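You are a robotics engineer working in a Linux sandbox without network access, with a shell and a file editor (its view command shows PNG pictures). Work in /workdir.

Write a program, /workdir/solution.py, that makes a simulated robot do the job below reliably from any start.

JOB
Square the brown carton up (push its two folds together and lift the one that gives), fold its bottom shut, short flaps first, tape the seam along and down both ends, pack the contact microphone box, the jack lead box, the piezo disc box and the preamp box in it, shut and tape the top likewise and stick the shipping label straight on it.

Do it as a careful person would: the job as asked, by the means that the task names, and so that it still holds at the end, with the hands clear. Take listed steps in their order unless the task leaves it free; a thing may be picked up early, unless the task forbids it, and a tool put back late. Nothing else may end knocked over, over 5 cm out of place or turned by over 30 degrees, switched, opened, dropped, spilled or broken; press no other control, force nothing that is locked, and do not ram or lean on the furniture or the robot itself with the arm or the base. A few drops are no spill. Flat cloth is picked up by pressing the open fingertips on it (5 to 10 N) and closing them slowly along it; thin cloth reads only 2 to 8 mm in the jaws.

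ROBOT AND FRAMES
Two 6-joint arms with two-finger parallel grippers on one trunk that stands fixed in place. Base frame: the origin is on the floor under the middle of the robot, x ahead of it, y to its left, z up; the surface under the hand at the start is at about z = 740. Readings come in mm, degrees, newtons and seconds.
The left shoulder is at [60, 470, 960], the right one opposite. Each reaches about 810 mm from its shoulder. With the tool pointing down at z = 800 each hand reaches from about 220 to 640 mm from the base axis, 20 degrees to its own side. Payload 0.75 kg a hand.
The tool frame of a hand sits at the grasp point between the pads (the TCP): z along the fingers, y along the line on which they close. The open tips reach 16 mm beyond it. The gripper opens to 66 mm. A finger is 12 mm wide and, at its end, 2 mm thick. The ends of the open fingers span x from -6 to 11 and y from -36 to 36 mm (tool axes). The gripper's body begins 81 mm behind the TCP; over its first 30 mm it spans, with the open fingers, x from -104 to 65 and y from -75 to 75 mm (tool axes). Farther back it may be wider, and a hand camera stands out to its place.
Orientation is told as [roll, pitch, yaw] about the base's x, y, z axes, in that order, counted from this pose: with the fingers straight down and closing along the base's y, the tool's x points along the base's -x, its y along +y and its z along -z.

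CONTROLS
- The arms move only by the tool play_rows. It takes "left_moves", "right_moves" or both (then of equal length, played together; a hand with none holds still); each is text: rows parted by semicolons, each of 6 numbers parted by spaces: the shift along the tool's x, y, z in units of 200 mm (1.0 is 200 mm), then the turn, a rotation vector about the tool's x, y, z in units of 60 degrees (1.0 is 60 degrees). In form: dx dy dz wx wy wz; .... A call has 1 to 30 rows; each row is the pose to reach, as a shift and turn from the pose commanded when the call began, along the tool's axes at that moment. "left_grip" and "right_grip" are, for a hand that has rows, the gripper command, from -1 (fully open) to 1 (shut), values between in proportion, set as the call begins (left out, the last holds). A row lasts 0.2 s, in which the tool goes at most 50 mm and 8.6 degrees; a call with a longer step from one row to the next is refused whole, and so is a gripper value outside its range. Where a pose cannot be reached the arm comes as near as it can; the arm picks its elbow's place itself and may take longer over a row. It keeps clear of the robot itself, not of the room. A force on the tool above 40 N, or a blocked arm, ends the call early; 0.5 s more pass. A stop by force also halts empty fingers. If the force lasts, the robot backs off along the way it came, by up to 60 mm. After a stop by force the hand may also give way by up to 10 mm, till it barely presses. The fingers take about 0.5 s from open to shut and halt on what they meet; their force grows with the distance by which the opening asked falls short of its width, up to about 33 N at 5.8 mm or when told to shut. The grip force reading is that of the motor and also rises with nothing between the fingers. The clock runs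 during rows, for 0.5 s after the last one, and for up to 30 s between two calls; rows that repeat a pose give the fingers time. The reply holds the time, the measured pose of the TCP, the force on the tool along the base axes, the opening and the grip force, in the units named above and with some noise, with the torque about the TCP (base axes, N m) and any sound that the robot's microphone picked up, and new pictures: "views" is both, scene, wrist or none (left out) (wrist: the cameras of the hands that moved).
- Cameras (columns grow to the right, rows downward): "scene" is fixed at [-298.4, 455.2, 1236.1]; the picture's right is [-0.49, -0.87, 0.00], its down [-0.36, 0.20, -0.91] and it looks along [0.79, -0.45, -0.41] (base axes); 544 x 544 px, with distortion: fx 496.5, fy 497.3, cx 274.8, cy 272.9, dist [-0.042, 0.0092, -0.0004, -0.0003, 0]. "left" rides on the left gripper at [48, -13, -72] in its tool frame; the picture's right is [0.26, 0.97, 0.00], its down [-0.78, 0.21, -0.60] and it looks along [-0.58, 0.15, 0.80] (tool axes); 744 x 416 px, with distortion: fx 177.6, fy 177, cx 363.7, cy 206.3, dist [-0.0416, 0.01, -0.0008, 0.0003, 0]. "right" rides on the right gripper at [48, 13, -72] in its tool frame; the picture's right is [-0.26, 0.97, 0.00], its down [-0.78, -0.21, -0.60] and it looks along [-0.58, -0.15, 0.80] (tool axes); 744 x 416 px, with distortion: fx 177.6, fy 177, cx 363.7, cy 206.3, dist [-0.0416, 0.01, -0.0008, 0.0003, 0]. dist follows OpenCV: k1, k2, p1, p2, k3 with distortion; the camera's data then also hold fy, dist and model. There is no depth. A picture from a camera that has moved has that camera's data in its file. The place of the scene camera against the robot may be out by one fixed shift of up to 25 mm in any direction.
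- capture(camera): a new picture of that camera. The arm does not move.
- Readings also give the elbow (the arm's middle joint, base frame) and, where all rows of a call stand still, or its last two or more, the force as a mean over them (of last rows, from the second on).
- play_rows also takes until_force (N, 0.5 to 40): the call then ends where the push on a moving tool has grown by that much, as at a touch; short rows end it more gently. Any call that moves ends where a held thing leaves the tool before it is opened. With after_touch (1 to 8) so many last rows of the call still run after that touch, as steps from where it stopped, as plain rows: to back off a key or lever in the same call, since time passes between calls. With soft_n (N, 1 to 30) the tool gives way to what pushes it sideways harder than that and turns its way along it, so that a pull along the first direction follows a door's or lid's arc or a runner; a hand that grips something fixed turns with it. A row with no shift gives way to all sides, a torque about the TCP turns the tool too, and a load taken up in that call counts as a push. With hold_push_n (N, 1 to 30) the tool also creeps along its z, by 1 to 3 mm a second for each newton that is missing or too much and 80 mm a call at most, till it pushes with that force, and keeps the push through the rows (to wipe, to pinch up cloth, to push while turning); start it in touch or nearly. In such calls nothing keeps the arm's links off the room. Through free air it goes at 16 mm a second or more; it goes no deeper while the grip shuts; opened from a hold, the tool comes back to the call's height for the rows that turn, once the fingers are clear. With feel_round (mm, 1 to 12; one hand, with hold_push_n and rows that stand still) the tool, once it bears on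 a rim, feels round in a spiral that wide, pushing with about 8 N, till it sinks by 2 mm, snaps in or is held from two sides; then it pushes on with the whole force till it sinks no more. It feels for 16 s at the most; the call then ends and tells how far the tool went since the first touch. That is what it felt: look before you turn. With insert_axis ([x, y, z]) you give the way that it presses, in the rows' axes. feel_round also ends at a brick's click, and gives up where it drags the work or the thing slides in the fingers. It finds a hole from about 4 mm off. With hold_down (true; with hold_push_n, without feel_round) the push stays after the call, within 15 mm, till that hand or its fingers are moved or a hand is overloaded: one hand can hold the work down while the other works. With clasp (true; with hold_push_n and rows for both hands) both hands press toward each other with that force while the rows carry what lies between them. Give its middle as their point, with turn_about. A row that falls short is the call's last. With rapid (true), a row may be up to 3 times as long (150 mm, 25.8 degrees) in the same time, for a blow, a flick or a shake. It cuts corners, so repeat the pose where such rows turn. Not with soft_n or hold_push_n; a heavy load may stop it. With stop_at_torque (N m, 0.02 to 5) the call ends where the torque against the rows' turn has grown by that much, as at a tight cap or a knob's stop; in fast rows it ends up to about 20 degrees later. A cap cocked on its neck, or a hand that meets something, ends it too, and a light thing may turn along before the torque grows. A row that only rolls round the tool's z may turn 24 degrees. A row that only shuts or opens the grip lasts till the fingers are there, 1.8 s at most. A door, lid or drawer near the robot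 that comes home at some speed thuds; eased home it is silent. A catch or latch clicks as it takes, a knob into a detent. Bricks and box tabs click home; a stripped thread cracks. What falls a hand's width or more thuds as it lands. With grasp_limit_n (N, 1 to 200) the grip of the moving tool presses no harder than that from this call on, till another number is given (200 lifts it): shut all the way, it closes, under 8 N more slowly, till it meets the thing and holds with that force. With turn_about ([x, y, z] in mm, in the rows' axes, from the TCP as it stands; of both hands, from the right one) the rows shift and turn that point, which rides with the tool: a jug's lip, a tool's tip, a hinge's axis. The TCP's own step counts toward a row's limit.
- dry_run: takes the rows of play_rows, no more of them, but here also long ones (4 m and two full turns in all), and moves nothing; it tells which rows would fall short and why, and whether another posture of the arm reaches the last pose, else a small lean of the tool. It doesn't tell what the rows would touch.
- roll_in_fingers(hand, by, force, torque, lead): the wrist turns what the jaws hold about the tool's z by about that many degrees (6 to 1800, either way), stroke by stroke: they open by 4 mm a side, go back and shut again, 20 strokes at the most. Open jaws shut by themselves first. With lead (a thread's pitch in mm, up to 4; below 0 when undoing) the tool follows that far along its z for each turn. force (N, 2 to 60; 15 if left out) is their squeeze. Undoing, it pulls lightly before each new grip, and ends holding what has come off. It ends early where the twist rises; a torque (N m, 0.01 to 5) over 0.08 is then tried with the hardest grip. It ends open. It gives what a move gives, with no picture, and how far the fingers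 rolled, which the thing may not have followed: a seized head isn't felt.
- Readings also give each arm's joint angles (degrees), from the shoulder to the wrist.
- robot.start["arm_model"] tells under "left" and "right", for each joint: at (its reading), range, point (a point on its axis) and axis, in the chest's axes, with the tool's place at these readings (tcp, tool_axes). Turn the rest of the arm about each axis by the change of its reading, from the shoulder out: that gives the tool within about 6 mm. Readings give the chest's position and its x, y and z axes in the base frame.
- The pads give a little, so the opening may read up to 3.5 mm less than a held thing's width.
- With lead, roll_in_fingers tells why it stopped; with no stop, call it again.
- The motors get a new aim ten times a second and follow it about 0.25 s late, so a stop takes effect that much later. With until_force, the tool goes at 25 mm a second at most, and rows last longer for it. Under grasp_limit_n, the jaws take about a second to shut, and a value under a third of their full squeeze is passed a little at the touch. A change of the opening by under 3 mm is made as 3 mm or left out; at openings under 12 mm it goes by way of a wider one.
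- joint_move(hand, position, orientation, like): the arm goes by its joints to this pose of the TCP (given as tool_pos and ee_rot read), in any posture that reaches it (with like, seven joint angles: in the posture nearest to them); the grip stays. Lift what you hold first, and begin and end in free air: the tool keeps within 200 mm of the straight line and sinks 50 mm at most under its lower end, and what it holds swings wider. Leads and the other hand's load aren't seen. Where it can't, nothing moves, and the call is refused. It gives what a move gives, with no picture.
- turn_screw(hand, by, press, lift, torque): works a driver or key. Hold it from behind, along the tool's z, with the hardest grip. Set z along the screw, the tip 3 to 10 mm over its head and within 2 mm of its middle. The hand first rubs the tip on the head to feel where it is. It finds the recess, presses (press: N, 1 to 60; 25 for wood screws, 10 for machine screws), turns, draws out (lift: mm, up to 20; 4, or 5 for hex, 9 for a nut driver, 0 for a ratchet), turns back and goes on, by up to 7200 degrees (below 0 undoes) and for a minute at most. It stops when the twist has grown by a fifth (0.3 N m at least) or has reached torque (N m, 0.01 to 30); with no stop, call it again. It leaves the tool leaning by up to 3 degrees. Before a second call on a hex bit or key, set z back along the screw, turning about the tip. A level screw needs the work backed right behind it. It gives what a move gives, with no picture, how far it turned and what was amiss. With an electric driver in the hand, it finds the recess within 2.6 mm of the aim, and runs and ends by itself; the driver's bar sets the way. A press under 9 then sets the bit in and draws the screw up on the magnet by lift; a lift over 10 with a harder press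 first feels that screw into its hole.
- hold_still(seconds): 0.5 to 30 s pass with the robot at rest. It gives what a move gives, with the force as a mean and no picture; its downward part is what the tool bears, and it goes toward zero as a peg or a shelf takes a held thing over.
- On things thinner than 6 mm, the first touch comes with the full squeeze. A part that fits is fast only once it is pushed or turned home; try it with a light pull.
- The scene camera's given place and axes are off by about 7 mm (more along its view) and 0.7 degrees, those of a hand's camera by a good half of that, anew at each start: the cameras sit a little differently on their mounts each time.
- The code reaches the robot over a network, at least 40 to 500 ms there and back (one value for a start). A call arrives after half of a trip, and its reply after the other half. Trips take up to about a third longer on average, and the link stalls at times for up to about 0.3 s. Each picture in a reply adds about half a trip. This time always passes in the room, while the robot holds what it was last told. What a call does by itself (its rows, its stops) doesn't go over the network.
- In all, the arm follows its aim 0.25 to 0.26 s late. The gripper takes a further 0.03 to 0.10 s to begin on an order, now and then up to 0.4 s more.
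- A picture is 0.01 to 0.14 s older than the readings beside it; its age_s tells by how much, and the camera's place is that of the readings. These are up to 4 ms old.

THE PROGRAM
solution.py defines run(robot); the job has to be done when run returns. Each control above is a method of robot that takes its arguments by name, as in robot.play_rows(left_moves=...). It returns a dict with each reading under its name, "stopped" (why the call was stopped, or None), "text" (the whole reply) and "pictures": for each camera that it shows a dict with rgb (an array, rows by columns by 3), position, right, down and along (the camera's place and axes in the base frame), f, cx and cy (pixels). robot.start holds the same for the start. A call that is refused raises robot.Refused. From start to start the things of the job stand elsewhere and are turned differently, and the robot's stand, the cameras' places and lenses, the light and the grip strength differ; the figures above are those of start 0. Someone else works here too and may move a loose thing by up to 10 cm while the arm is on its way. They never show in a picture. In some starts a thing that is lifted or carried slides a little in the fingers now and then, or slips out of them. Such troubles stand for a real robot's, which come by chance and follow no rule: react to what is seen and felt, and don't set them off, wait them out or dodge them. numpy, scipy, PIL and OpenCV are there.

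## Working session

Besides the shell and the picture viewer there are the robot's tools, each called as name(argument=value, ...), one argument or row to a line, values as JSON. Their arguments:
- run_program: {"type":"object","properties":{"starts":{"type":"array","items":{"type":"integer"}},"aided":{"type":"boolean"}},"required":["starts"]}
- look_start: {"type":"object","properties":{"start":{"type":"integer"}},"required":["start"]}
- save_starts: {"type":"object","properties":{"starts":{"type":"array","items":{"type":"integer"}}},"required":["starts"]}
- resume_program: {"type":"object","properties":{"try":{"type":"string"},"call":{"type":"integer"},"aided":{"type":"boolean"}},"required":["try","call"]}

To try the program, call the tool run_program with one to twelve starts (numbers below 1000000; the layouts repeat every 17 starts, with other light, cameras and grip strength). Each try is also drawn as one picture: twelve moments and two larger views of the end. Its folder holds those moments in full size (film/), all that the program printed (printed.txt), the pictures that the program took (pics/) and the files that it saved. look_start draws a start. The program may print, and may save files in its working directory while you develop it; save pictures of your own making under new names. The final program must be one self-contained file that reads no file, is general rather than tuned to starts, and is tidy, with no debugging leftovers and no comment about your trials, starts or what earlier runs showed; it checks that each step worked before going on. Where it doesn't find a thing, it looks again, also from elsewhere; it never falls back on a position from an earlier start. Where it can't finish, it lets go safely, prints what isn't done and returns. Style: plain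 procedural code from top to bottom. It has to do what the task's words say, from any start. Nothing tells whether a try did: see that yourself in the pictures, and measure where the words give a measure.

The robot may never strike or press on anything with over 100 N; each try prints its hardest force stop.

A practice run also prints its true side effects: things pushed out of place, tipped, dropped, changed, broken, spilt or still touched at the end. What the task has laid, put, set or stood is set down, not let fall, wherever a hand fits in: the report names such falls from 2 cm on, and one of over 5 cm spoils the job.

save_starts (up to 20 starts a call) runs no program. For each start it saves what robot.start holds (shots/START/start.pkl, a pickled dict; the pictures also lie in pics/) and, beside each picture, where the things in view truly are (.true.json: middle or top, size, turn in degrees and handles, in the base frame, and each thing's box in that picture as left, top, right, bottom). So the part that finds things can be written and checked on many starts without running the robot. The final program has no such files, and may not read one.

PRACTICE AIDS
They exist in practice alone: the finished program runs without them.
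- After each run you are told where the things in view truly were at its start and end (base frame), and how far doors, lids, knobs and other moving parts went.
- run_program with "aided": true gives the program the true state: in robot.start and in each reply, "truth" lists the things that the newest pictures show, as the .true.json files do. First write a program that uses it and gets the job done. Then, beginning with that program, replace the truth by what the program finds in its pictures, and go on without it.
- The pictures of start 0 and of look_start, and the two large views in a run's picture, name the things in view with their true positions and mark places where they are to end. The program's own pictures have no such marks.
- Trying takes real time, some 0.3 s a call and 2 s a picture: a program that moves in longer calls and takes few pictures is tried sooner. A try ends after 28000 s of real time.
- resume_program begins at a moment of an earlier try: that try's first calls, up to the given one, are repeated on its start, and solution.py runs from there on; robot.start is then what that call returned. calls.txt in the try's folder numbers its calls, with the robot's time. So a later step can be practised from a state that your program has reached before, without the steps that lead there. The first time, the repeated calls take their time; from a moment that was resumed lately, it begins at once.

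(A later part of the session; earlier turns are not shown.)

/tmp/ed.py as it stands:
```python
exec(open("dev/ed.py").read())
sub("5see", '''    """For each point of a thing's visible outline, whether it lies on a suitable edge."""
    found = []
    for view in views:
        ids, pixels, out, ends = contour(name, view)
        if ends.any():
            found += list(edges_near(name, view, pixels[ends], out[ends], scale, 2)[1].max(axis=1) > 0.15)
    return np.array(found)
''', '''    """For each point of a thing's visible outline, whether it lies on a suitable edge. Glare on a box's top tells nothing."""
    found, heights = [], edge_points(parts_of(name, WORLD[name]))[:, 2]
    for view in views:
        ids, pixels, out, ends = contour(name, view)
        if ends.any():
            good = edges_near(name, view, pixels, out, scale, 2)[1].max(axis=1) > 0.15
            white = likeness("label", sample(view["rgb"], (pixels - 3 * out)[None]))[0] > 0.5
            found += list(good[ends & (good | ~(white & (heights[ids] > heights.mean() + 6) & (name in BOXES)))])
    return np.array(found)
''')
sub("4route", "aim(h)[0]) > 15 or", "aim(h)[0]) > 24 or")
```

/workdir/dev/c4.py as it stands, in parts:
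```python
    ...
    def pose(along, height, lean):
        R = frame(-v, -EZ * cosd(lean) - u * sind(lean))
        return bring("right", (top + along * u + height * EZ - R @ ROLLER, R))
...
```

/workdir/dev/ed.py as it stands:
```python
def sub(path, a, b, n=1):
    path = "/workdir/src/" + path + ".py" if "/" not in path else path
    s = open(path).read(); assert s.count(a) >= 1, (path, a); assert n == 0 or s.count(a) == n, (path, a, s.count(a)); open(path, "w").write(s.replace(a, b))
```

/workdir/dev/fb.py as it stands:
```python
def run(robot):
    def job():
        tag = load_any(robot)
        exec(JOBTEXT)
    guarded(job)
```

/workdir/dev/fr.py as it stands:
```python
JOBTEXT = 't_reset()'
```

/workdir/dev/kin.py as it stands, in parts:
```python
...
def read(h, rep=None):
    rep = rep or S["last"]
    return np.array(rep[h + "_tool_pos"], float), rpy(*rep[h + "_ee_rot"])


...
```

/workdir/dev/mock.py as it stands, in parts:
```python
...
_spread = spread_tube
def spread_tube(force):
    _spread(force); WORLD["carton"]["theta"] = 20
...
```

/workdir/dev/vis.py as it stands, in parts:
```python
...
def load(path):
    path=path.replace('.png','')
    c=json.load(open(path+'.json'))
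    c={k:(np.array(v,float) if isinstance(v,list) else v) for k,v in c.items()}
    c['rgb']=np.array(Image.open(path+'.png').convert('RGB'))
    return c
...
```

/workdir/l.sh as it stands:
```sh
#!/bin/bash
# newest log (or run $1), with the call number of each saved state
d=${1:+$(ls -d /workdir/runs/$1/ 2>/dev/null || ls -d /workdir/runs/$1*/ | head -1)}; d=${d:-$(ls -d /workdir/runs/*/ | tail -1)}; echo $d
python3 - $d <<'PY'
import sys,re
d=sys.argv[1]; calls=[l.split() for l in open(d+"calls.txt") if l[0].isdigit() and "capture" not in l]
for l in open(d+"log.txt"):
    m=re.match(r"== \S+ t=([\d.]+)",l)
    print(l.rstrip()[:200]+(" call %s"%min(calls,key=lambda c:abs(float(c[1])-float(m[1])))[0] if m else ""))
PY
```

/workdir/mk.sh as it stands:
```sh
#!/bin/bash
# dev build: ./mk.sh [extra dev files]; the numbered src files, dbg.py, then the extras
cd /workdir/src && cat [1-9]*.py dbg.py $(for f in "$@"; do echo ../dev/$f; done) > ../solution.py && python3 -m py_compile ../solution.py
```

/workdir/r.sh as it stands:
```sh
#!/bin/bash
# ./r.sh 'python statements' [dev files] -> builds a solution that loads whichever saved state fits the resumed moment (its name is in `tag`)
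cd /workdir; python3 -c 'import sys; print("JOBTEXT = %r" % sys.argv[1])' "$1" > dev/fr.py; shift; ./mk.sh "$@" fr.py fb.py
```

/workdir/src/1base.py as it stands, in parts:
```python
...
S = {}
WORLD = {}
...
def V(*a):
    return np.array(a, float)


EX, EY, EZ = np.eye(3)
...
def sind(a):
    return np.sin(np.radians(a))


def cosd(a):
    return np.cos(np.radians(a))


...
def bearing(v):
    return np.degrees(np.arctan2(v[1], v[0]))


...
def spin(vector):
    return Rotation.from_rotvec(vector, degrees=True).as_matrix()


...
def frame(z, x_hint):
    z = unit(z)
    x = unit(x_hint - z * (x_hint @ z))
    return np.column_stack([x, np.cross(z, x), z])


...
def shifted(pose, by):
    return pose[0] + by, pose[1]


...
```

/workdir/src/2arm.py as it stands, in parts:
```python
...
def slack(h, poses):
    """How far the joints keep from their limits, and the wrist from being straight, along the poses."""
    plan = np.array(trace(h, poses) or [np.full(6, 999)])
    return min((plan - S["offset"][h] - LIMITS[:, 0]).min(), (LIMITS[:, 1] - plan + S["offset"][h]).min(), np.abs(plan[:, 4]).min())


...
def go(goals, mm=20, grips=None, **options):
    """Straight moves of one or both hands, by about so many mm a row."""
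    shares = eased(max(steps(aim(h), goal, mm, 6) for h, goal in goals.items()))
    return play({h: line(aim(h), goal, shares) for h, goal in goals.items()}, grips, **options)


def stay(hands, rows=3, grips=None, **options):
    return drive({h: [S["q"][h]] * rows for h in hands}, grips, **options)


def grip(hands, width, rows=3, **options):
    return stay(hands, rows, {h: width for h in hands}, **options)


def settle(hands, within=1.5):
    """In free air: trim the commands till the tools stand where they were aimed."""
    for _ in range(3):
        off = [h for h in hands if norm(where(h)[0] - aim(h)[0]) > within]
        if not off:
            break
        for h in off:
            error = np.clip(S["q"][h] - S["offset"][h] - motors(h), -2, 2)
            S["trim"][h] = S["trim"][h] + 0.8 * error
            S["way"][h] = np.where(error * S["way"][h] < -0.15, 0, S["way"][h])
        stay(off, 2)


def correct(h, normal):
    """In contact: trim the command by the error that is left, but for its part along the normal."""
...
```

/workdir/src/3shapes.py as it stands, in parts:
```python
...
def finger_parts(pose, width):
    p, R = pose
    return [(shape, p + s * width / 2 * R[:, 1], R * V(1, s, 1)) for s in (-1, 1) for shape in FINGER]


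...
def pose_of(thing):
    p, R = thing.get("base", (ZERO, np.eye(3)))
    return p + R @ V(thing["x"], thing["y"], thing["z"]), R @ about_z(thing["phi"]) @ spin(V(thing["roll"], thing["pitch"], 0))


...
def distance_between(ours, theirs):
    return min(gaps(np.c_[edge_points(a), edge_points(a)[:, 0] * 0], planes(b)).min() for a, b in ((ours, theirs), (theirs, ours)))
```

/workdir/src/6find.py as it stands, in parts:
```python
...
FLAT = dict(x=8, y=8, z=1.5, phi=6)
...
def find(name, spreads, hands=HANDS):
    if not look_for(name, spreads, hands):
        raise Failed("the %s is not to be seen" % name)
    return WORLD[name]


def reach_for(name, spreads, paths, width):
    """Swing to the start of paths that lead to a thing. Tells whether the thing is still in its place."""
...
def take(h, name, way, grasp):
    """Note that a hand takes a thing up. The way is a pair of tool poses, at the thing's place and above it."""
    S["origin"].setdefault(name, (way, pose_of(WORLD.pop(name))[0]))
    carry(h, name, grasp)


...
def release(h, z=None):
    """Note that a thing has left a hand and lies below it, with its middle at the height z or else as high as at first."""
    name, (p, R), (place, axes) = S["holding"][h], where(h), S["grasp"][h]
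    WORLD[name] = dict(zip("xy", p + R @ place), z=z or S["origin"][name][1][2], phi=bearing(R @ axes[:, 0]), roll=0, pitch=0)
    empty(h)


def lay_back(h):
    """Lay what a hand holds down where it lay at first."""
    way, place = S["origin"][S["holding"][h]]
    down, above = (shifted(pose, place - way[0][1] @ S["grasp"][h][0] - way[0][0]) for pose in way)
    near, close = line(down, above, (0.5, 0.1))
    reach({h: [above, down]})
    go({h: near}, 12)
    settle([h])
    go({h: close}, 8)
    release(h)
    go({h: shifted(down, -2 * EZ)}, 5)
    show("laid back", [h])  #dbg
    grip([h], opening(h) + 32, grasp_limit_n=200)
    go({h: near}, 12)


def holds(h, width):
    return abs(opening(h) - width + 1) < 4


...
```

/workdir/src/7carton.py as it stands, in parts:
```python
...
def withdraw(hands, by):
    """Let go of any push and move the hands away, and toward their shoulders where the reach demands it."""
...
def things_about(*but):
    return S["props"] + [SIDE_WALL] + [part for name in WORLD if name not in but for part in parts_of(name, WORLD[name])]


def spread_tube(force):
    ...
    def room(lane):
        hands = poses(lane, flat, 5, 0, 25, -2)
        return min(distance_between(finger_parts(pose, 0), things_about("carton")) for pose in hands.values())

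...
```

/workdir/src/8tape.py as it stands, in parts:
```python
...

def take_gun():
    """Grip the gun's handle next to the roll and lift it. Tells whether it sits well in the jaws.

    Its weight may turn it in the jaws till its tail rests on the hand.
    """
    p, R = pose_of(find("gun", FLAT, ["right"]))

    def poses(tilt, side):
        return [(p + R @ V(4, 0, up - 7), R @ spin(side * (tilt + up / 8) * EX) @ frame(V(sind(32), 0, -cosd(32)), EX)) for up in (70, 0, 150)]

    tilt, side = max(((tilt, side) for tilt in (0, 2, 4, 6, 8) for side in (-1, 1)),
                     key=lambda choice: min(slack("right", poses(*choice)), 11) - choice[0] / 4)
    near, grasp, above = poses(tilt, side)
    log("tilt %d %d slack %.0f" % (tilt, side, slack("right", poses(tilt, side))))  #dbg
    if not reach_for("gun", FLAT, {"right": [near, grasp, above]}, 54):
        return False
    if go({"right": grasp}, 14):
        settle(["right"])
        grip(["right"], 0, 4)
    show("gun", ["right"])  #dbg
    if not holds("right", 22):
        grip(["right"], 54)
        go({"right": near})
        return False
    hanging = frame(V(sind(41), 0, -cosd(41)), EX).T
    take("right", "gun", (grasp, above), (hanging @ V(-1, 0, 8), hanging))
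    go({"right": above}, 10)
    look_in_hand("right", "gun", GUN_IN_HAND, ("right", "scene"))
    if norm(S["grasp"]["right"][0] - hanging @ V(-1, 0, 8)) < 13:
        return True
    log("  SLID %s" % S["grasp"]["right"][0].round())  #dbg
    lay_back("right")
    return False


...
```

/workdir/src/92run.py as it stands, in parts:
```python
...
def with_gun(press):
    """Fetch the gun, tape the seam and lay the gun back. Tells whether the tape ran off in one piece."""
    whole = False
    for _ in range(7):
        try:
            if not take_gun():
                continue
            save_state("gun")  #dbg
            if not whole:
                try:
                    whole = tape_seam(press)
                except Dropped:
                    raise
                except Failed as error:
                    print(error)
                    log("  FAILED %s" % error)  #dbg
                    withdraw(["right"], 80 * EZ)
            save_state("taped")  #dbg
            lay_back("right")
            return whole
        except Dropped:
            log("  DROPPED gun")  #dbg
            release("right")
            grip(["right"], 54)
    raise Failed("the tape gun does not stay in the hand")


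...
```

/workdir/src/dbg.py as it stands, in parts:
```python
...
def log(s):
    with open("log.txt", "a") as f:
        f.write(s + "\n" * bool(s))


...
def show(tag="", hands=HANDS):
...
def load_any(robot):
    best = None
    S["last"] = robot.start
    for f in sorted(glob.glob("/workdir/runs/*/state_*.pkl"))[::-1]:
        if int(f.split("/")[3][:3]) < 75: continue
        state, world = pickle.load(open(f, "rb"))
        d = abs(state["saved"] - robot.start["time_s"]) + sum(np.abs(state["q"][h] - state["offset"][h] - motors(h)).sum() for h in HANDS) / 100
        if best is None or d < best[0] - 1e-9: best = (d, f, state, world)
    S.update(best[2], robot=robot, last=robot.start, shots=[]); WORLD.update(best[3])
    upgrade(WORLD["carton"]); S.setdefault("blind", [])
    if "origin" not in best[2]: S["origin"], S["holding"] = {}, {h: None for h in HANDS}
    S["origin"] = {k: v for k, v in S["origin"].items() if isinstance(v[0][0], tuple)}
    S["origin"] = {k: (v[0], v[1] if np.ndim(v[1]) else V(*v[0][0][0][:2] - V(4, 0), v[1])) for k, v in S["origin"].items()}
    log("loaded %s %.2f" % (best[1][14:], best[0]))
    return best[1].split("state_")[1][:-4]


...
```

```bash
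cd /workdir && grep -h -A1 "^gun t=" runs/09[29]_start*/log.txt | grep "see#" | sed -E 's/.*gun ([0-9.]+)\*? (\[[^]]*\]) phi (-?[0-9]+) tilt ([0-9]+).*/\1 \2 \4/' | tr '\n' ';'; echo; sed -n 100,175p src/90pack.py; ./l.sh 099_start46 | cut -c1-170 | awk '/== shut/{c++} c>=1' | sed -n 1,135p | grep -v "see#"
```

```text
0.75 [-5,-1,-1] 19;0.77 [-7,-2,-3] 19;0.77 [-5,1,1] 20;0.71 [-5,-0,-0] 18;0.75 [-5,-1,1] 18;0.81 [4,1,2] 25;0.82 [2,1,3] 25;0.78 [1,1,3] 25;0.80 [1,1,2] 26;0.82 [0,1,3] 26;0.81 [-1,1,2] 28;0.82 [-1,1,1] 25;0.75 [-3,1,0] 21;0.76 [-3,1,-1] 22;0.83 [-2,1,-1] 24;0.76 [2,1,1] 26;0.73 [-4,1,-3] 18;0.69 [3,-1,0] 25;0.71 [1,-1,0] 25;0.72 [3,-1,1] 25;0.67 [2,-0,2] 25;0.86 [2,0,2] 24;0.80 [-5,0,-2] 18;0.74 [-2,0,-1] 19;0.67 [-5,-0,-2] 19;0.67 [1,1,1] 25;0.74 [1,1,1] 25;0.80 [1,1,2] 27;0.73 [2,1,1] 28;0.81 [-4,1,-3] 18;0.66 [0,1,-7] 19;0.62 [-2,1,0] 21;0.58 [2,1,2] 25;0.72 [-3,1,0] 20;  see#77 gun 0.91 [392,-348,768] phi 29;  see#81 gun 0.91 [392,-348,769] phi 29;  see#85 gun 0.90 [392,-348,769] phi 29;  see#89 gun 0.91 [392,-348,769] phi 29;  see#93 gun 0.92 [393,-348,769] phi 29;0.76 [-2,1,0] 22;0.80 [-2,1,1] 19;0.69 [-10,1,-5] 25;0.77 [-2,1,-2] 19;0.79 [3,1,2] 26;0.81 [2,1,1] 27;0.80 [1,1,3] 26;0.83 [0,1,2] 27;0.81 [2,0,1] 23;0.80 [1,0,-0] 24;
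    (top, u, v), (across, turn, roll, pitch, under), (place, axes) = carton_top(), SLOTS[name], S["grasp"]["left"]
    R = about_z(bearing(u) + turn) @ pitched(roll, pitch)
    return level(top, FLOOR + under + np.abs(R @ axes)[2] @ BOXES[name] / 2) + across * v - R @ place, R


def box_grasp(name):
    """The tool's pose for the best grip across a box's width."""
    (p, R), height, choices = pose_of(WORLD[name]), BOXES[name][2], []
    for turn, roll, pitch in ((a, b, c) for a in (0, 180) for b in (0, -12, 12) for c in (6, 15, 24)):
        grasp = tip(p + R[:, 2] * (height / 2 - min(height - 9 - abs(roll) / 2, 22)), R @ about_z(turn) @ pitched(roll, pitch))
        path = [shifted(grasp, -70 * grasp[1][:, 2]), grasp, shifted(grasp, 80 * EZ)]
        q = posture("left", path)
        if q is not None:
            room = min(headroom({"left": path}, 66, name), distance_between(finger_parts(grasp, 66), things_about(name)))
            choices.append((2 * min(room, 6) - abs(pitch - 15) / 3 - abs(roll) / 2 - abs(q[5]) / 30 + min(q[2] - 55, 0) / 2, grasp))
    if not choices:
        raise Failed("the %s is out of reach" % name)
    log("  grasp score %.0f" % max(c[0] for c in choices))  #dbg
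    return max(choices, key=lambda choice: choice[0])[1]


def pick_box(name):
    """Pick a box up with the left hand. Tells whether it is in the jaws."""
    h = "left"
    find(name, LOOSE, [h])
    for _ in range(3):
        grasp, (p, R) = box_grasp(name), pose_of(WORLD[name])
        held = R.T @ (grasp[0] - p), R.T @ grasp[1]
        reach({h: [shifted(grasp, -70 * grasp[1][:, 2]), grasp, shifted(grasp, 80 * EZ)]}, {h: 66})
        settle([h])
        if not locate(name, [snap(h), snap("scene")], LOOSE):
            return False
        if norm(middle_of(name) - p) < 10 and angle_between(pose_of(WORLD[name])[1], R) < 12:
            break
    p, R = pose_of(WORLD[name])
    grasp = p + R @ held[0], R @ held[1]
    go({h: shifted(grasp, -35 * grasp[1][:, 2])}, 14)
    settle([h])
    if go({h: grasp}, 7):
        grip([h], 0, 6, grasp_limit_n=14)
    show("held", [h])  #dbg
    if not holds(h, BOXES[name][1]):
        grip([h], 66)
    withdraw([h], 80 * EZ)
    if not holds(h, BOXES[name][1]):
        return False
    take(h, name, (grasp, aim(h)), (grasp[1].T @ (p - grasp[0]), grasp[1].T @ R))
    return True


def put_box(name):
    """Set the held box down in its slot. Tells whether it was still in the jaws by then."""
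    h, width, (across, turn) = "left", BOXES[name][1], SLOTS[name][:2]
    put, (top, u, v) = slot_pose(name), carton_top()
    above = level(top, 910) + 25 * u + across / 3 * v, put[1]
    reach({h: [above, put]})
    settle([h])
    look_in_hand(h, name, BOX_IN_HAND, [h, "right"])
    locate("carton", [snap(camera) for camera in ("right", "scene")], UPRIGHT)
    if holds(h, width):
        put = slot_pose(name)
        empty(h); why({h: [shifted(put, 50 * EZ), put]}, width + 7, *BOXES); carry(h, name, S["grasp"][h])  #dbg
        go({h: shifted(put, -42 * put[1][:, 2] * cosd(turn) + 25 * EZ * abs(sind(turn)))}, 16)
        settle([h])
        go({h: put}, 6)
        show("put", [h])  #dbg
    held = holds(h, width)
    release(h, FLOOR + SLOTS[name][4] + BOXES[name][2] / 2)
    grip([h], width + 7, grasp_limit_n=200)
    go({h: shifted(aim(h), -40 * put[1][:, 2])}, 10)
    go({h: above})
    locate(name, [snap(h), snap("right")], LOOSE, 0)
    return held
== shut t=323.5 call 156
tilt 0 -1 slack 17
gun t=343.9 | r [398,-335,762] off [-1,0,-1] F [-2,-1,4] w 21.8
== gun t=348.2 call 171
cant 4 grasp [ 6.3 -1.1 -4.5] [128.5  32.5 136.2]
  -142 -50 -40 read [-140,-3,-53] F [3,-3,-3] w 21.8 true [-139,-2,-51] lean -40 tip -2 c [2,1] L[-5,-3,0]
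  -130 -50 -40 read [-130,-2,-53] F [-13,13,-6] w 21.8 true [-127,-1,-51] lean -40 tip -3 c [2,-2] L[-4,-1,0]
  -120 -50 -40 read [-107,-3,-50] F [-16,13,-6] w 23.7 true [-120,-1,-65] lean -33 tip -3 c [2,-6] L[-3,3,-1] r
  -120 -32 -38 read [-104,-1,-30] F [-8,4,-9] w 23.9 true [-119,-1,-46] lean -30 tip -3 c [2,-6] L[-3,4,0]
  -120 -12 -30 read [-102,-1,-9] F [-10,6,-6] w 23.9 true [-118,0,-23] lean -23 tip -3 c [2,-7] L[-3,5,0] r
  -120  -6 -26 read [-103,5,-2] F [-10,13,-3] w 23.9 true [-120,6,-14] lean -18 tip -4 c [1,-7] L[-2,6,-1]
  -116   9 -21 read [-109,0,8] F [-8,9,-3] w 23.1 true [-120,3,2] lean -15 tip -5 c [0,-7] L[-1,5,0]
  -116  12 -21 read [-110,1,12] F [-1,1,-8] w 22.7 true [-116,3,6] lean -16 tip -5 c [0,-7] L[0,5,-1]
  -116  16 -21 read [-103,3,18] F [0,-1,-9] w 22.1 true [-100,2,16] lean -20 tip -4 c [-1,-4] L[1,2,-1]
  -114  14 -21 read [-104,2,14] F [-8,14,0] w 21.8 true [-100,2,13] lean -20 tip -4 c [-1,-3] L[0,2,-1]
  -103  14 -20 read [-96,1,13] F [-8,12,2] w 21.8 true [-92,1,13] lean -19 tip -4 c [-1,-3] L[1,1,-1]
   -80  14 -18 read [-79,-2,11] F [-7,9,5] w 22.1 true [-73,-4,13] lean -18 tip -4 c [-1,-2] L[1,0,0] r
cant 2 grasp [ 7.  -1.1 -4.7] [131.6  32.6 133.9]
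   -55  14 -16 read [-54,-1,9] F [-5,10,6] w 22.3 true [-45,-6,11] lean -17 tip -0 c [-1,-2] L[1,0,0] r
   -30  14 -15 read [-31,-3,7] F [-5,10,6] w 22.5 true [-20,-5,12] lean -17 tip -1 c [-1,-2] L[1,0,0] r
behind t=411.1 | l [410,35,929] off [-1,-3,2] F [2,-1,22] w 65.7
     5  14 -12 read [7,0,7] F [-3,9,7] w 22.5 true [18,-4,11] lean -14 tip -0 c [0,1] L[1,3,-4] r
    40  14  -5 read [41,-1,8] F [-1,-3,-1] w 22.5 true [52,-8,11] lean -7 tip -0 c [0,1] L[1,2,-4] r
    70  14  12 read [67,3,10] F [-2,-7,4] w 21.8 true [71,-4,12] lean 13 tip -0 c [0,1] L[1,3,-4] r
    92  14  28 read [87,0,11] F [-7,-10,-3] w 21.8 true [90,-4,13] lean 30 tip -1 c [1,1] L[1,3,-4] r
   108  13  40 read [114,-2,4] F [-10,-12,-8] w 21.8 true [116,-4,6] lean 39 tip -1 c [1,1] L[1,3,-4]
   118  -3  48 read [118,2,-7] F [-12,-13,-8] w 21.8 true [121,-3,-5] lean 47 tip -1 c [1,1] L[1,3,-3]
   122  -8  53 read [116,4,-12] F [-8,-10,-5] w 21.8 true [121,-1,-12] lean 52 tip -1 c [1,1] L[1,3,-3]
   120 -12  57 read [101,4,-12] F [8,3,0] w 23.7 true [122,-2,-29] lean 50 tip -0 c [0,0] L[1,3,-3] r
   120 -22  57 read [100,12,-18] F [20,18,-3] w 23.7 true [122,6,-34] lean 49 tip -1 c [0,0] L[1,3,-3]
   120 -32  57 read [100,18,-21] F [15,16,-4] w 23.7 true [121,10,-36] lean 48 tip -2 c [0,0] L[1,3,-3]
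   120 -41  57 read [100,13,-29] F [0,-1,-8] w 23.7 true [120,7,-45] lean 48 tip -2 c [0,0] L[1,3,-3]
   120 -50  57 read [100,5,-50] F [9,7,-3] w 23.7 true [120,-2,-65] lean 49 tip -1 c [0,0] L[2,3,-3]
   120 -32  57 read [100,5,-35] F [-2,-5,-8] w 23.7 true [119,-3,-48] lean 50 tip -0 c [0,0] L[2,3,-3]
   120 -14  57 read [100,7,-8] F [-7,-11,-7] w 23.7 true [120,-1,-24] lean 50 tip -1 c [0,0] L[1,3,-3]
   120 -23  57 read [100,3,-20] F [17,15,-5] w 23.7 true [119,-4,-36] lean 50 tip 0 c [0,0] L[1,3,-3]
   120 -32  57 read [100,2,-27] F [15,12,-5] w 23.7 true [121,-6,-46] lean 50 tip 0 c [0,0] L[1,3,-3]
   120 -41  57 read [99,1,-46] F [19,16,-6] w 23.7 true [119,-9,-62] lean 50 tip 1 c [0,0] L[1,3,-3]
   120 -50  57 read [99,2,-41] F [6,1,-2] w 23.7 true [118,-7,-56] lean 50 tip -0 c [0,0] L[1,4,-3]
   120 -50  46 read [122,-8,-63] F [12,14,-5] w 23.7 true [146,-16,-75] lean 38 tip -0 c [0,0] L[0,3,-3]
   122 -50  36 read [120,-20,-70] F [10,12,-4] w 23.7 true [145,-29,-80] lean 29 tip 2 c [0,0] L[0,3,-3]
   150 -40  32 read [160,-23,-64] F [-9,-11,-8] w 23.7 true [185,-31,-71] lean 25 tip 2 c [0,0] L[0,3,-3]
   150  39  15 read [152,-15,14] F [1,3,-9] w 23.1 true [174,-13,13] lean 10 tip -0 c [0,0] L[0,3,-3]
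== taped t=465.1 call 265
laid back t=486.7 | r [391,-335,761] off [0,1,1] F [0,0,6] w 21.8
== shut+ t=515.4 call 288
tilt 0 -1 slack 17
gun t=531.9 | r [396,-335,763] off [-1,-1,0] F [-1,0,2] w 21.8
== gun+ t=536.0 call 299
cant 4 grasp [ 5.  -1.1 -4. ] [125.2  32.6 138.4]
  -142 -50 -40 read [-139,-2,-50] F [0,0,-1] w 21.8 true [-137,0,-49] lean -39 tip -3 c [2,1] L[-2,1,-1] snap
  -130 -50 -40 read [-130,-2,-53] F [-12,14,-5] w 21.8 true [-128,1,-52] lean -40 tip -3 c [2,1] L[-2,1,-1]
  -120 -50 -40 read [-107,-3,-51] F [-16,13,-5] w 23.5 true [-121,-1,-66] lean -33 tip -3 c [2,1] L[-1,1,-1]
  -120 -32 -38 read [-106,1,-28] F [-7,2,-10] w 23.5 true [-121,5,-43] lean -30 tip -4 c [2,1] L[-2,1,-1] r
  -120 -12 -30 read [-104,1,-9] F [-15,13,-3] w 23.5 true [-120,3,-23] lean -22 tip -5 c [2,1] L[-2,1,-1] r
  -120  -6 -26 read [-104,4,-2] F [-11,13,-2] w 23.5 true [-121,7,-13] lean -19 tip -4 c [2,1] L[-2,1,-1]
  -116   9 -21 read [-112,-1,7] F [-6,6,-4] w 22.7 true [-119,-1,1] lean -16 tip -4 c [2,1] L[-2,0,-1]
  -116  12 -21 read [-111,-2,12] F [-1,1,-9] w 22.5 true [-115,2,7] lean -17 tip -5 c [2,1] L[-2,0,-1]
  -116  16 -21 read [-107,0,19] F [-1,0,-9] w 21.8 true [-105,-1,17] lean -19 tip -4 c [2,1] L[-2,0,-1]
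  -114  14 -21 read [-106,1,14] F [-7,13,-2] w 21.8 true [-104,0,12] lean -19 tip -4 c [2,1] L[-2,0,-1]
  -110  16 -21 read [-102,1,15] F [-9,12,-2] w 21.8 true [-99,1,14] lean -20 tip -4 c [2,1] L[-2,0,-1]
  -103  14 -20 read [-98,-1,13] F [-8,12,3] w 21.8 true [-94,-1,13] lean -19 tip -4 c [2,1] L[-2,0,-1]
   -80  14 -18 read [-81,-3,10] F [-7,9,6] w 22.1 true [-75,-5,12] lean -18 tip -4 c [2,1] L[-1,0,-1] r
cant 2 grasp [ 5.  -1.1 -4. ] [125.2  32.6 138.4]
   -55  14 -16 read [-54,-3,8] F [-5,10,5] w 22.3 true [-44,-8,11] lean -18 tip 0 c [2,1] L[-2,0,-1] r
   -30  14 -15 read [-31,0,7] F [-5,10,6] w 22.5 true [-20,-7,11] lean -17 tip 0 c [2,1] L[-2,0,-1] r
behind t=598.2 | l [414,33,929] off [2,-1,3] F [5,-2,22] w 65.7
     5  14 -12 read [6,-2,6] F [-3,11,4] w 22.5 true [19,-7,11] lean -15 tip -0 c [1,0] L[2,0,-3] r
    40  14  -5 read [38,0,8] F [-1,-2,0] w 22.5 true [50,-8,11] lean -7 tip 0 c [1,0] L[2,1,-3] r
    70  14  12 read [72,2,11] F [-3,-6,3] w 21.8 true [75,-7,11] lean 13 tip -0 c [1,-1] L[2,2,-3] r
    92  14  28 read [85,2,11] F [-6,-10,-2] w 21.8 true [88,-7,12] lean 30 tip 1 c [1,0] L[2,2,-3] r
   108  13  40 read [115,-1,3] F [-10,-12,-8] w 21.8 true [117,-7,4] lean 39 tip -0 c [1,0] L[2,2,-3]
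   118  -3  48 read [117,2,-9] F [-12,-14,-8] w 21.8 true [122,-5,-8] lean 47 tip -1 c [1,0] L[1,2,-3]
   122  -8  53 read [117,1,-15] F [-11,-15,-7] w 21.8 true [121,-5,-15] lean 52 tip -1 c [1,0] L[1,2,-3]
   120 -12  57 read [103,3,-15] F [-4,-10,-5] w 23.3 true [120,-5,-28] lean 50 tip 0 c [0,0] L[1,3,-3] r
   !! 622.5 stopped in row 4 (right hand): the force on the tool passed its limit at 40 N (the readings are from after the stop); the commande
   120 -22  57 read [104,10,-43] F [-7,-8,-6] w 23.3 true [122,2,-57] lean 50 tip 0 c [0,0] L[0,0,0]
   120 -32  57 read [99,2,-11] F [21,17,-3] w 24.1 true [121,-11,-28] lean 49 tip -0 c [0,0] L[1,-1,0]
   120 -41  57 read [99,11,-9] F [-1,-5,-9] w 24.1 true [122,0,-27] lean 48 tip -2 c [0,0] L[1,-1,1]
   120 -50  57 read [99,20,-19] F [17,15,-3] w 24.1 true [122,7,-37] lean 47 tip -2 c [0,0] L[1,-1,0]
  FAILED the tape gun is held up
== taped+ t=631.8 call 375
laid back t=654.7 | r [392,-337,763] off [0,-2,1] F [-2,0,7] w 21.8
== shut++ t=685.0 call 396
tilt 0 -1 slack 17
gun t=705.4 | r [396,-337,761] off [0,-1,-1] F [0,-1,2] w 21.8
== gun++ t=709.5 call 410
cant 2 grasp [ 7.7 -1.1 -1.8] [127.7  33.  140.7]
  -142 -50 -40 read [-145,0,-49] F [1,-2,-1] w 21.8 true [-143,4,-46] lean -39 tip -2 c [2,1] L[-1,0,-1] snap
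  -130 -50 -40 read [-129,-2,-53] F [-13,15,-5] w 21.8 true [-127,0,-52] lean -40 tip -2 c [1,1] L[-1,-1,-1]
  -120 -50 -40 read [-107,-4,-50] F [-17,15,-4] w 23.7 true [-121,-2,-67] lean -33 tip -1 c [1,1] L[-1,0,-1] r
  -120 -32 -38 read [-106,0,-28] F [-8,2,-10] w 23.7 true [-120,3,-44] lean -31 tip -2 c [1,1] L[-1,0,-1]
  -120 -12 -30 read [-103,3,-10] F [-15,13,-4] w 23.7 true [-120,5,-24] lean -23 tip -2 c [1,1] L[-1,0,-1] r
  -120  -6 -26 read [-103,1,-3] F [-11,13,-3] w 23.7 true [-121,5,-16] lean -18 tip -2 c [1,1] L[-1,0,-1]
  -116   9 -21 read [-109,1,10] F [-10,13,0] w 22.9 true [-117,2,4] lean -16 tip -3 c [1,1] L[-1,-1,-1]
  -116  12 -21 read [-108,-1,11] F [-1,0,-9] w 22.5 true [-115,0,5] lean -17 tip -2 c [1,1] L[-1,-1,-1]
  -116  16 -21 read [-104,1,18] F [3,-4,-8] w 22.1 true [-102,0,15] lean -20 tip -2 c [1,1] L[-1,-1,-1]
  -114  14 -21 read [-102,3,16] F [-8,14,0] w 21.8 true [-103,2,13] lean -19 tip -2 c [1,1] L[-1,-1,-1]
  -103  14 -20 read [-95,0,12] F [-8,11,3] w 21.8 true [-91,-2,12] lean -19 tip -2 c [1,1] L[-1,-1,-1]
   -80  14 -18 read [-79,-4,10] F [-7,10,6] w 22.1 true [-69,-10,11] lean -19 tip 0 c [1,1] L[-1,0,-1] rr
cant 2 grasp [ 7.7 -1.1 -1.8] [127.7  33.  140.7]
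   -55  14 -16 read [-53,-5,7] F [-5,10,7] w 22.5 true [-41,-10,11] lean -18 tip 0 c [1,1] L[-1,0,-1] r
   -30  14 -15 read [-30,-1,5] F [-5,10,6] w 22.7 true [-17,-8,11] lean -18 tip 0 c [1,1] L[-1,0,-1] r
behind t=768.9 | l [413,31,930] off [2,-2,4] F [2,-1,23] w 65.7
```

```bash
cd /workdir && python3 - <<'E'
exec(open("dev/ed.py").read())
sub("2arm", '''    """In free air: trim the commands till the tools stand where they were aimed."""''',
 '''    """In free air: trim the commands till the tools stand where they were aimed. Tells whether nothing stopped them."""''')
sub("2arm", '''        stay(off, 2)


def correct''', '''        if not stay(off, 2):
            return False
    return True


def correct''')
sub("6find", '''(way, pose_of(WORLD.pop(name))[0]))''', '''(way, WORLD.pop(name)))''')
sub("6find", '''z=z or S["origin"][name][1][2],''', '''z=z or S["origin"][name][1]["z"],''')
sub("6find", '''    way, place = S["origin"][S["holding"][h]]
    down, above = (shifted(pose, place - way[0][1]''', '''    way, first = S["origin"][S["holding"][h]]
    down, above = (shifted(pose, pose_of(first)[0] - way[0][1]''')
sub("7carton", '''def spread_tube(force):''', '''def finger_room(pose, width, *but):
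    """How far the fingers keep from the things at a pose."""
    return distance_between(finger_parts(pose, width), things_about(*but))


def spread_tube(force):''')
sub("7carton", '''        hands = poses(lane, flat, 5, 0, 25, -2)
        return min(distance_between(finger_parts(pose, 0), things_about("carton")) for pose in hands.values())''',
 '''        return min(finger_room(pose, 0, "carton") for pose in poses(lane, flat, 5, 0, 25, -2).values())''')
sub("90pack", '''distance_between(finger_parts(grasp, 66), things_about(name)))''', '''finger_room(grasp, 66, name))''')
sub("8tape", '''def take_gun():
    """Grip the gun's handle next to the roll and lift it. Tells whether it sits well in the jaws.

    Its weight may turn it in the jaws till its tail rests on the hand.
    """
    p, R = pose_of(find("gun", FLAT, ["right"]))

    def poses(tilt, side):
        return [(p + R @ V(4, 0, up - 7), R @ spin(side * (tilt + up / 8) * EX) @ frame(V(sind(32), 0, -cosd(32)), EX)) for up in (70, 0, 150)]

    tilt, side''', '''def on_handle(gun, along=4, up=0, lean=32, tilt=0):
    """The tool's pose for a grip on the gun's handle, leaning along it and tilted across it."""
    p, R = pose_of(gun)
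    return p + R @ V(along, 0, up - 7), R @ spin(tilt * EX) @ frame(V(sind(lean), 0, -cosd(lean)), np.sign(lean) * EX)


def drag_gun():
    """Drag the gun out of a tight spot by a part of its handle that lies free, to its first place or a roomy one next to that."""
    gun = WORLD["gun"]
    first = S["origin"]["gun"][1] if "gun" in S["origin"] else gun
    place = max((dict(first, y=first["y"] + shift) for shift in (0, 15, -15, 30, -30, 45, -45)),
                key=lambda place: min(finger_room(on_handle(place), 54, "gun"), 12))
    along = max(range(-96, 1, 12), key=lambda along: min(finger_room(on_handle(gun, along, 0, -5), 38, "gun"), 12) + along / 50)
    path = [on_handle(spot, along, up, -5) for spot, up in ((gun, 85), (gun, 30), (gun, 0), (place, 1), (place, 85))]
    log("  DRAG along %d" % along)  #dbg
    if not reach_for("gun", FLAT, {"right": path}, 38):
        return
    if go({"right": path[1]}, 12) and settle(["right"]) and go({"right": path[2]}, 6):
        grip(["right"], 0, 4)
        show("drag", ["right"])  #dbg
        if holds("right", 22) and go({"right": path[3]}, 5):
            gun.update(place)
    grip(["right"], 38)
    withdraw(["right"], 85 * EZ)


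def take_gun():
    """Grip the gun's handle next to the roll and lift it. Tells whether it sits well in the jaws.

    Its weight may turn it in the jaws till its tail rests on the hand.
    """
    gun = find("gun", FLAT, ["right"])
    if finger_room(on_handle(gun), 54, "gun") < 6:
        drag_gun()
        return False

    def poses(tilt, side):
        return [on_handle(gun, up=up, tilt=side * (tilt + up / 8)) for up in (70, 0, 150)]

    tilt, side''')
sub("8tape", '''    if go({"right": grasp}, 14):
        settle(["right"])
        grip(["right"], 0, 4)''', '''    if go({"right": grasp}, 14) and settle(["right"]):
        grip(["right"], 0, 4)''')
sub("8tape", '''hanging @ V(-1, 0, 8)) < 13:''', '''hanging @ V(-1, 0, 8)) < 10:''')
sub("92run", '''    for _ in range(7):
        try:
            if not take_gun():''', '''    for _ in range(10):
        try:
            if not take_gun():''')
sub("dbg", '''    log("loaded %s''', '''    S["origin"] = {k: (v[0], v[1] if isinstance(v[1], dict) else dict(zip("xyz", v[1]), phi=bearing(v[0][0][1][:, 0]), roll=0, pitch=0)) for k, v in S["origin"].items()}
    log("loaded %s''')
sub("dbg", '''v[1] if np.ndim(v[1]) else''', '''v[1] if isinstance(v[1], dict) or np.ndim(v[1]) else''')
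E
grep -n "origin" src/9*.py src/8*.py
cat > dev/t_drag.py <<'E'
def t_drag(dx, dy, dphi):
    """put the gun next to the feeder, then fetch it"""
    while not take_gun(): pass
    way, first = S["origin"]["gun"]
    spot = dict(first, x=first["x"] + dx, y=first["y"] + dy, phi=first["phi"] + dphi)
    S["origin"]["gun"] = ((on_handle(spot, tilt=-4), on_handle(spot, up=150, tilt=-20)), spot)
    lay_back("right")
    S["origin"]["gun"] = (way, first)
    for _ in range(4):
        if take_gun(): break
    else: log("NOT TAKEN"); return
    show("taken")
    lay_back("right"); find("gun", FLAT, ["right"]); log(str(first))
E
./r.sh 't_drag(-38,-52,10)' t_drag.py
```

```text
src/8tape.py:17:    first = S["origin"]["gun"][1] if "gun" in S["origin"] else gun
```

resume_program(
  try="099_start45",
  call=158,
  aided=true,
)

```text
start 45: the program ran to its end; ended at 385 s after 16 calls; force stops 0; side effects: pk carton back bottom is still touched; pk carton front bottom is still touched; picture: runs/102_start45/film.png
truly, at the start (base frame, mm): brown carton middle [425.0, -15.0, 742.0], turned -90.0 degrees; contact microphone box middle [569.0, 289.0, 767.0], turned 34.0 degrees; brown carton inside top [382.0, -15.0, 818.0], turned -90.0 degrees; jack lead box middle [399.0, 316.0, 765.0], turned -99.0 degrees; piezo disc box middle [532.0, 163.0, 763.0], turned 10.0 degrees; preamp box middle [399.0, 230.0, 766.0], turned -67.0 degrees; shipping label middle [428.0, -527.0, 815.0], turned -97.0 degrees; brown carton back bottom flap middle [338.0, -165.0, 751.0], turned to 0.0 degrees (shut 90.0, open 0.0); brown carton front bottom flap middle [338.0, -15.0, 742.0], turned to 0.0 degrees (shut 90.0, open 0.0); brown carton back wall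 middle [425.0, -165.0, 751.0], turned to 178.0 degrees (shut 90.0, open 0.0); brown carton left bottom flap middle [342.0, 15.0, 748.0], turned to 0.0 degrees (shut 90.0, open 0.0); order board middle [452.0, 248.0, 744.0], turned -81.0 degrees; brown carton left wall middle [425.0, 15.0, 748.0], turned to 2.0 degrees (shut 90.0, open 0.0); brown carton back top flap middle [511.0, -165.0, 751.0], turned to 0.0 degrees (shut 90.0, open 0.0); brown carton front top flap middle [511.0, -15.0, 742.0], turned to 0.0 degrees (shut 90.0, open 0.0); brown carton left top flap middle [507.0, 15.0, 748.0], turned to 0.0 degrees (shut 90.0, open 0.0)
truly, at the end (base frame, mm): brown carton middle [333.0, -107.0, 864.0], turned -36.0 degrees; contact microphone box middle [569.0, 289.0, 767.0], turned 34.0 degrees; brown carton inside top [378.0, -45.0, 906.0], turned -36.0 degrees; jack lead box middle [399.0, 316.0, 765.0], turned -99.0 degrees; piezo disc box middle [532.0, 163.0, 763.0], turned 10.0 degrees; preamp box middle [399.0, 230.0, 766.0], turned -67.0 degrees; shipping label middle [428.0, -527.0, 815.0], turned -97.0 degrees; brown carton left bottom flap middle [321.0, -1.0, 907.0], turned to 92.4 degrees (shut 90.0, open 0.0); brown carton back bottom flap middle [396.0, -10.0, 912.0], turned to 90.1 degrees (shut 90.0, open 0.0); brown carton front bottom flap middle [356.0, -76.0, 912.0], turned to 90.3 degrees (shut 90.0, open 0.0); red tape gun middle [438.0, -373.0, 769.0], turned 14.0 degrees; brown carton left wall middle [289.0, 20.0, 864.0], turned to 92.3 degrees (shut 90.0, open 0.0); brown carton back wall middle [418.0, 21.0, 864.0], turned to 87.7 degrees (shut 90.0, open 0.0); brown carton right wall middle [462.0, -106.0, 864.0], turned to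 92.3 degrees (shut 90.0, open 0.0); label feeder middle [453.0, -530.0, 777.0], turned -97.0 degrees; brown carton left top flap middle [289.0, 20.0, 782.0], turned to -1.3 degrees (shut 90.0, open 0.0)
truly, parts that move: brown carton back bottom flap turns from 90 (shut) to 0 (open) degrees: 0 at the start, 0 to 90.4 on the way, 90.1 at the end; brown carton front bottom flap turns from 90 (shut) to 0 (open) degrees: 0 at the start, 0 to 90.3 on the way, 90.3 at the end; brown carton back wall turns from 90 (shut) to 0 (open) degrees: 178 at the start, 87.6 to 178 on the way, 87.7 at the end; brown carton left bottom flap turns from 90 (shut) to 0 (open) degrees: 0 at the start, 0 to 92.4 on the way, 92.4 at the end; brown carton left wall turns from 90 (shut) to 0 (open) degrees: 2 at the start, 2 to 92.4 on the way, 92.3 at the end; brown carton back top flap turns from 90 (shut) to 0 (open) degrees: 0 at the start, 0 to 3.2 on the way, 3.2 at the end; brown carton front top flap turns from 90 (shut) to 0 (open) degrees: 0 at the start, 0 to 1.9 on the way, 1.8 at the end; brown carton left top flap turns from 90 (shut) to 0 (open) degrees: 0 at the start, -1.3 to 0 on the way, -1.3 at the end
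```

```bash
cd /workdir && cut -c1-300 runs/102_start45/log.txt; cat runs/102_start45/printed.txt | tail -5
```

```text
loaded 099_start45/state_shut.pkl 0.03
  see#2 gun 0.91 [400,-387,771] phi 10
tilt 4 -1 slack 14
  see#4 gun 0.89 [401,-386,770] phi 9 tilt 0 || err [7, 3, 1] yaw -1 tilt 0
gun t=381.3 | r [405,-387,764] off [1,-1,0] F [-2,-2,3] w 22.1
   !! 383.8 stopped in row 7 (right hand): the held thing left the tool; the commanded pose is now the measured one
go({"right": above}, 10) | return play({h: line(aim(h), goal, shares) for h, goal in goals.items()}, grips, **options) | return drive(plans, grips, pace=30, **options) | return send(rows, options) | raise Dropped("the %s has slipped out of the hand" % S["holding"][slid[2]]) | <run_path>.Dropped: the
```

```bash
cd /workdir && cat > dev/t_drag.py <<'E'
def t_take():
    for _ in range(5):
        try:
            if take_gun(): return True
        except Dropped:
            log("DROPPED"); release("right"); grip(["right"], 54)
def t_drag(dx, dy, dphi):
    """put the gun next to the feeder, then fetch it"""
    t_take()
    way, first = S["origin"]["gun"]
    spot = dict(first, x=first["x"] + dx, y=first["y"] + dy, phi=first["phi"] + dphi)
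    S["origin"]["gun"] = ((on_handle(spot, tilt=-4), on_handle(spot, up=150, tilt=-20)), spot)
    lay_back("right")
    S["origin"]["gun"] = (way, first)
    if not t_take(): log("NOT TAKEN"); return
    show("taken")
    lay_back("right"); find("gun", FLAT, ["right"]); log(str(first))
E
./r.sh 't_drag(-38,-52,10)' t_drag.py
```

```text
(no output)
```

resume_program(
  try="099_start45",
  call=158,
  aided=true,
)

```text
start 45: the program ran to its end; ended at 382 s after 14 calls; force stops 0; side effects: pk carton back bottom is still touched; pk carton front bottom is still touched; pk gun is still touched; picture: runs/103_start45/film.png
truly, at the start (base frame, mm): brown carton middle [425.0, -15.0, 742.0], turned -90.0 degrees; contact microphone box middle [569.0, 289.0, 767.0], turned 34.0 degrees; brown carton inside top [382.0, -15.0, 818.0], turned -90.0 degrees; jack lead box middle [399.0, 316.0, 765.0], turned -99.0 degrees; piezo disc box middle [532.0, 163.0, 763.0], turned 10.0 degrees; preamp box middle [399.0, 230.0, 766.0], turned -67.0 degrees; shipping label middle [428.0, -527.0, 815.0], turned -97.0 degrees; brown carton back bottom flap middle [338.0, -165.0, 751.0], turned to 0.0 degrees (shut 90.0, open 0.0); brown carton front bottom flap middle [338.0, -15.0, 742.0], turned to 0.0 degrees (shut 90.0, open 0.0); brown carton back wall middle [425.0, -165.0, 751.0], turned to 178.0 degrees (shut 90.0, open 0.0); brown carton left bottom flap middle [342.0, 15.0, 748.0], turned to 0.0 degrees (shut 90.0, open 0.0); order board middle [452.0, 248.0, 744.0], turned -81.0 degrees; brown carton left wall middle [425.0, 15.0, 748.0], turned to 2.0 degrees (shut 90.0, open 0.0); brown carton back top flap middle [511.0, -165.0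, 751.0], turned to 0.0 degrees (shut 90.0, open 0.0); brown carton front top flap middle [511.0, -15.0, 742.0], turned to 0.0 degrees (shut 90.0, open 0.0); brown carton left top flap middle [507.0, 15.0, 748.0], turned to 0.0 degrees (shut 90.0, open 0.0)
truly, at the end (base frame, mm): brown carton middle [333.0, -107.0, 864.0], turned -36.0 degrees; contact microphone box middle [569.0, 289.0, 767.0], turned 34.0 degrees; brown carton inside top [379.0, -45.0, 906.0], turned -36.0 degrees; jack lead box middle [399.0, 316.0, 765.0], turned -99.0 degrees; piezo disc box middle [532.0, 163.0, 763.0], turned 10.0 degrees; preamp box middle [399.0, 230.0, 766.0], turned -67.0 degrees; shipping label middle [428.0, -527.0, 815.0], turned -97.0 degrees; brown carton left bottom flap middle [321.0, -1.0, 907.0], turned to 92.4 degrees (shut 90.0, open 0.0); brown carton back bottom flap middle [396.0, -10.0, 912.0], turned to 90.4 degrees (shut 90.0, open 0.0); brown carton front bottom flap middle [356.0, -76.0, 912.0], turned to 90.3 degrees (shut 90.0, open 0.0); red tape gun middle [436.0, -367.0, 906.0], turned 8.0 degrees; brown carton left wall middle [290.0, 20.0, 864.0], turned to 92.4 degrees (shut 90.0, open 0.0); brown carton back wall middle [419.0, 21.0, 864.0], turned to 87.6 degrees (shut 90.0, open 0.0); brown carton right wall middle [462.0, -106.0, 864.0], turned to 92.4 degrees (shut 90.0, open 0.0); brown carton left top flap middle [289.0, 21.0, 782.0], turned to -1.3 degrees (shut 90.0, open 0.0); brown carton back top flap middle [417.0, 19.0, 778.0], turned to 3.2 degrees (shut 90.0, open 0.0)
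truly, parts that move: brown carton back bottom flap turns from 90 (shut) to 0 (open) degrees: 0 at the start, 0 to 90.4 on the way, 90.4 at the end; brown carton front bottom flap turns from 90 (shut) to 0 (open) degrees: 0 at the start, 0 to 90.3 on the way, 90.3 at the end; brown carton back wall turns from 90 (shut) to 0 (open) degrees: 178 at the start, 87.6 to 178 on the way, 87.6 at the end; brown carton left bottom flap turns from 90 (shut) to 0 (open) degrees: 0 at the start, 0 to 92.4 on the way, 92.4 at the end; brown carton left wall turns from 90 (shut) to 0 (open) degrees: 2 at the start, 2 to 92.4 on the way, 92.4 at the end; brown carton back top flap turns from 90 (shut) to 0 (open) degrees: 0 at the start, 0 to 3.2 on the way, 3.2 at the end; brown carton front top flap turns from 90 (shut) to 0 (open) degrees: 0 at the start, 0 to 1.9 on the way, 1.8 at the end; brown carton left top flap turns from 90 (shut) to 0 (open) degrees: 0 at the start, -1.3 to 0 on the way, -1.3 at the end
```

```bash
cd /workdir && cut -c1-300 runs/103_start45/log.txt
```

```text
loaded 099_start45/state_shut.pkl 0.03
  see#2 gun 0.91 [400,-387,771] phi 10
tilt 4 -1 slack 14
  see#4 gun 0.93 [401,-386,770] phi 10 tilt 0 || err [6, 3, 1] yaw -0 tilt 0
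gun t=377.2 | r [404,-386,764] off [0,0,0] F [-2,-1,5] w 22.1
  see#6 gun 0.77* [-1,1,-2] phi -0 tilt 23 || err [6, 5, 0] yaw -8 tilt 23
lay_back("right") | reach({h: [above, down]}) | swing({h: posture(h, path) for h, path in paths.items()}, grips) | raise Failed("an arm has no posture for the next step") | <run_path>.Failed: an arm has no posture for the next step
```

```bash
cd /workdir && python3 - <<'E'
s=open("dev/t_drag.py").read()
s=s.replace('''((on_handle(spot, tilt=-4), on_handle(spot, up=150, tilt=-20)), spot)''','''(max(([on_handle(spot, up=up, tilt=side * (tilt + up / 8)) for up in (0, 150)] for tilt in (0, 2, 4, 6, 8) for side in (-1, 1)), key=lambda w: slack("right", w[::-1])), spot)''')
open("dev/t_drag.py","w").write(s)
E
./r.sh 't_drag(-38,-52,10)' t_drag.py
cat > /tmp/t.py <<'E'
exec(open("dev/rep.py").read())
rng=np.random.default_rng(0)
for run in [r.split("/")[1] for r in sorted(glob.glob("runs/099_start*/state_shut.pkl"))]:
    state, world = pickle.load(open("runs/%s/state_shut.pkl" % run, "rb")); S.update(state); WORLD.clear(); WORLD.update(world)
    g0=dict(WORLD["gun"]); bad=0; badd=0; out=[]
    for k in range(30):
        g=dict(g0,x=g0["x"]+rng.uniform(-45,45),y=g0["y"]+rng.uniform(-80,60),phi=g0["phi"]+rng.uniform(-30,30))
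        best=max(slack("right",[on_handle(g,up=up,tilt=side*(tilt+up/8)) for up in (70,0,150)]) for tilt in (0,2,4,6,8) for side in (-1,1))
        d=[slack("right",[on_handle(s,a,up,-5) for s,up in ((g,85),(g,0),(g0,1),(g0,85))]) for a in (0,-96)]
        bad+=best<0; badd+=min(d)<0
        if best<0: out.append([round(g[k]) for k in ("x","y","phi")])
    print(run,bad,badd,out[:6])
E
python3 /tmp/t.py
```

```text
099_start29 0 0 []
099_start34 0 0 []
099_start35 0 0 []
099_start36 0 0 []
099_start37 0 0 []
099_start40 0 0 []
099_start44 0 0 []
099_start45 0 0 []
099_start46 0 0 []
099_start50 0 0 []
```

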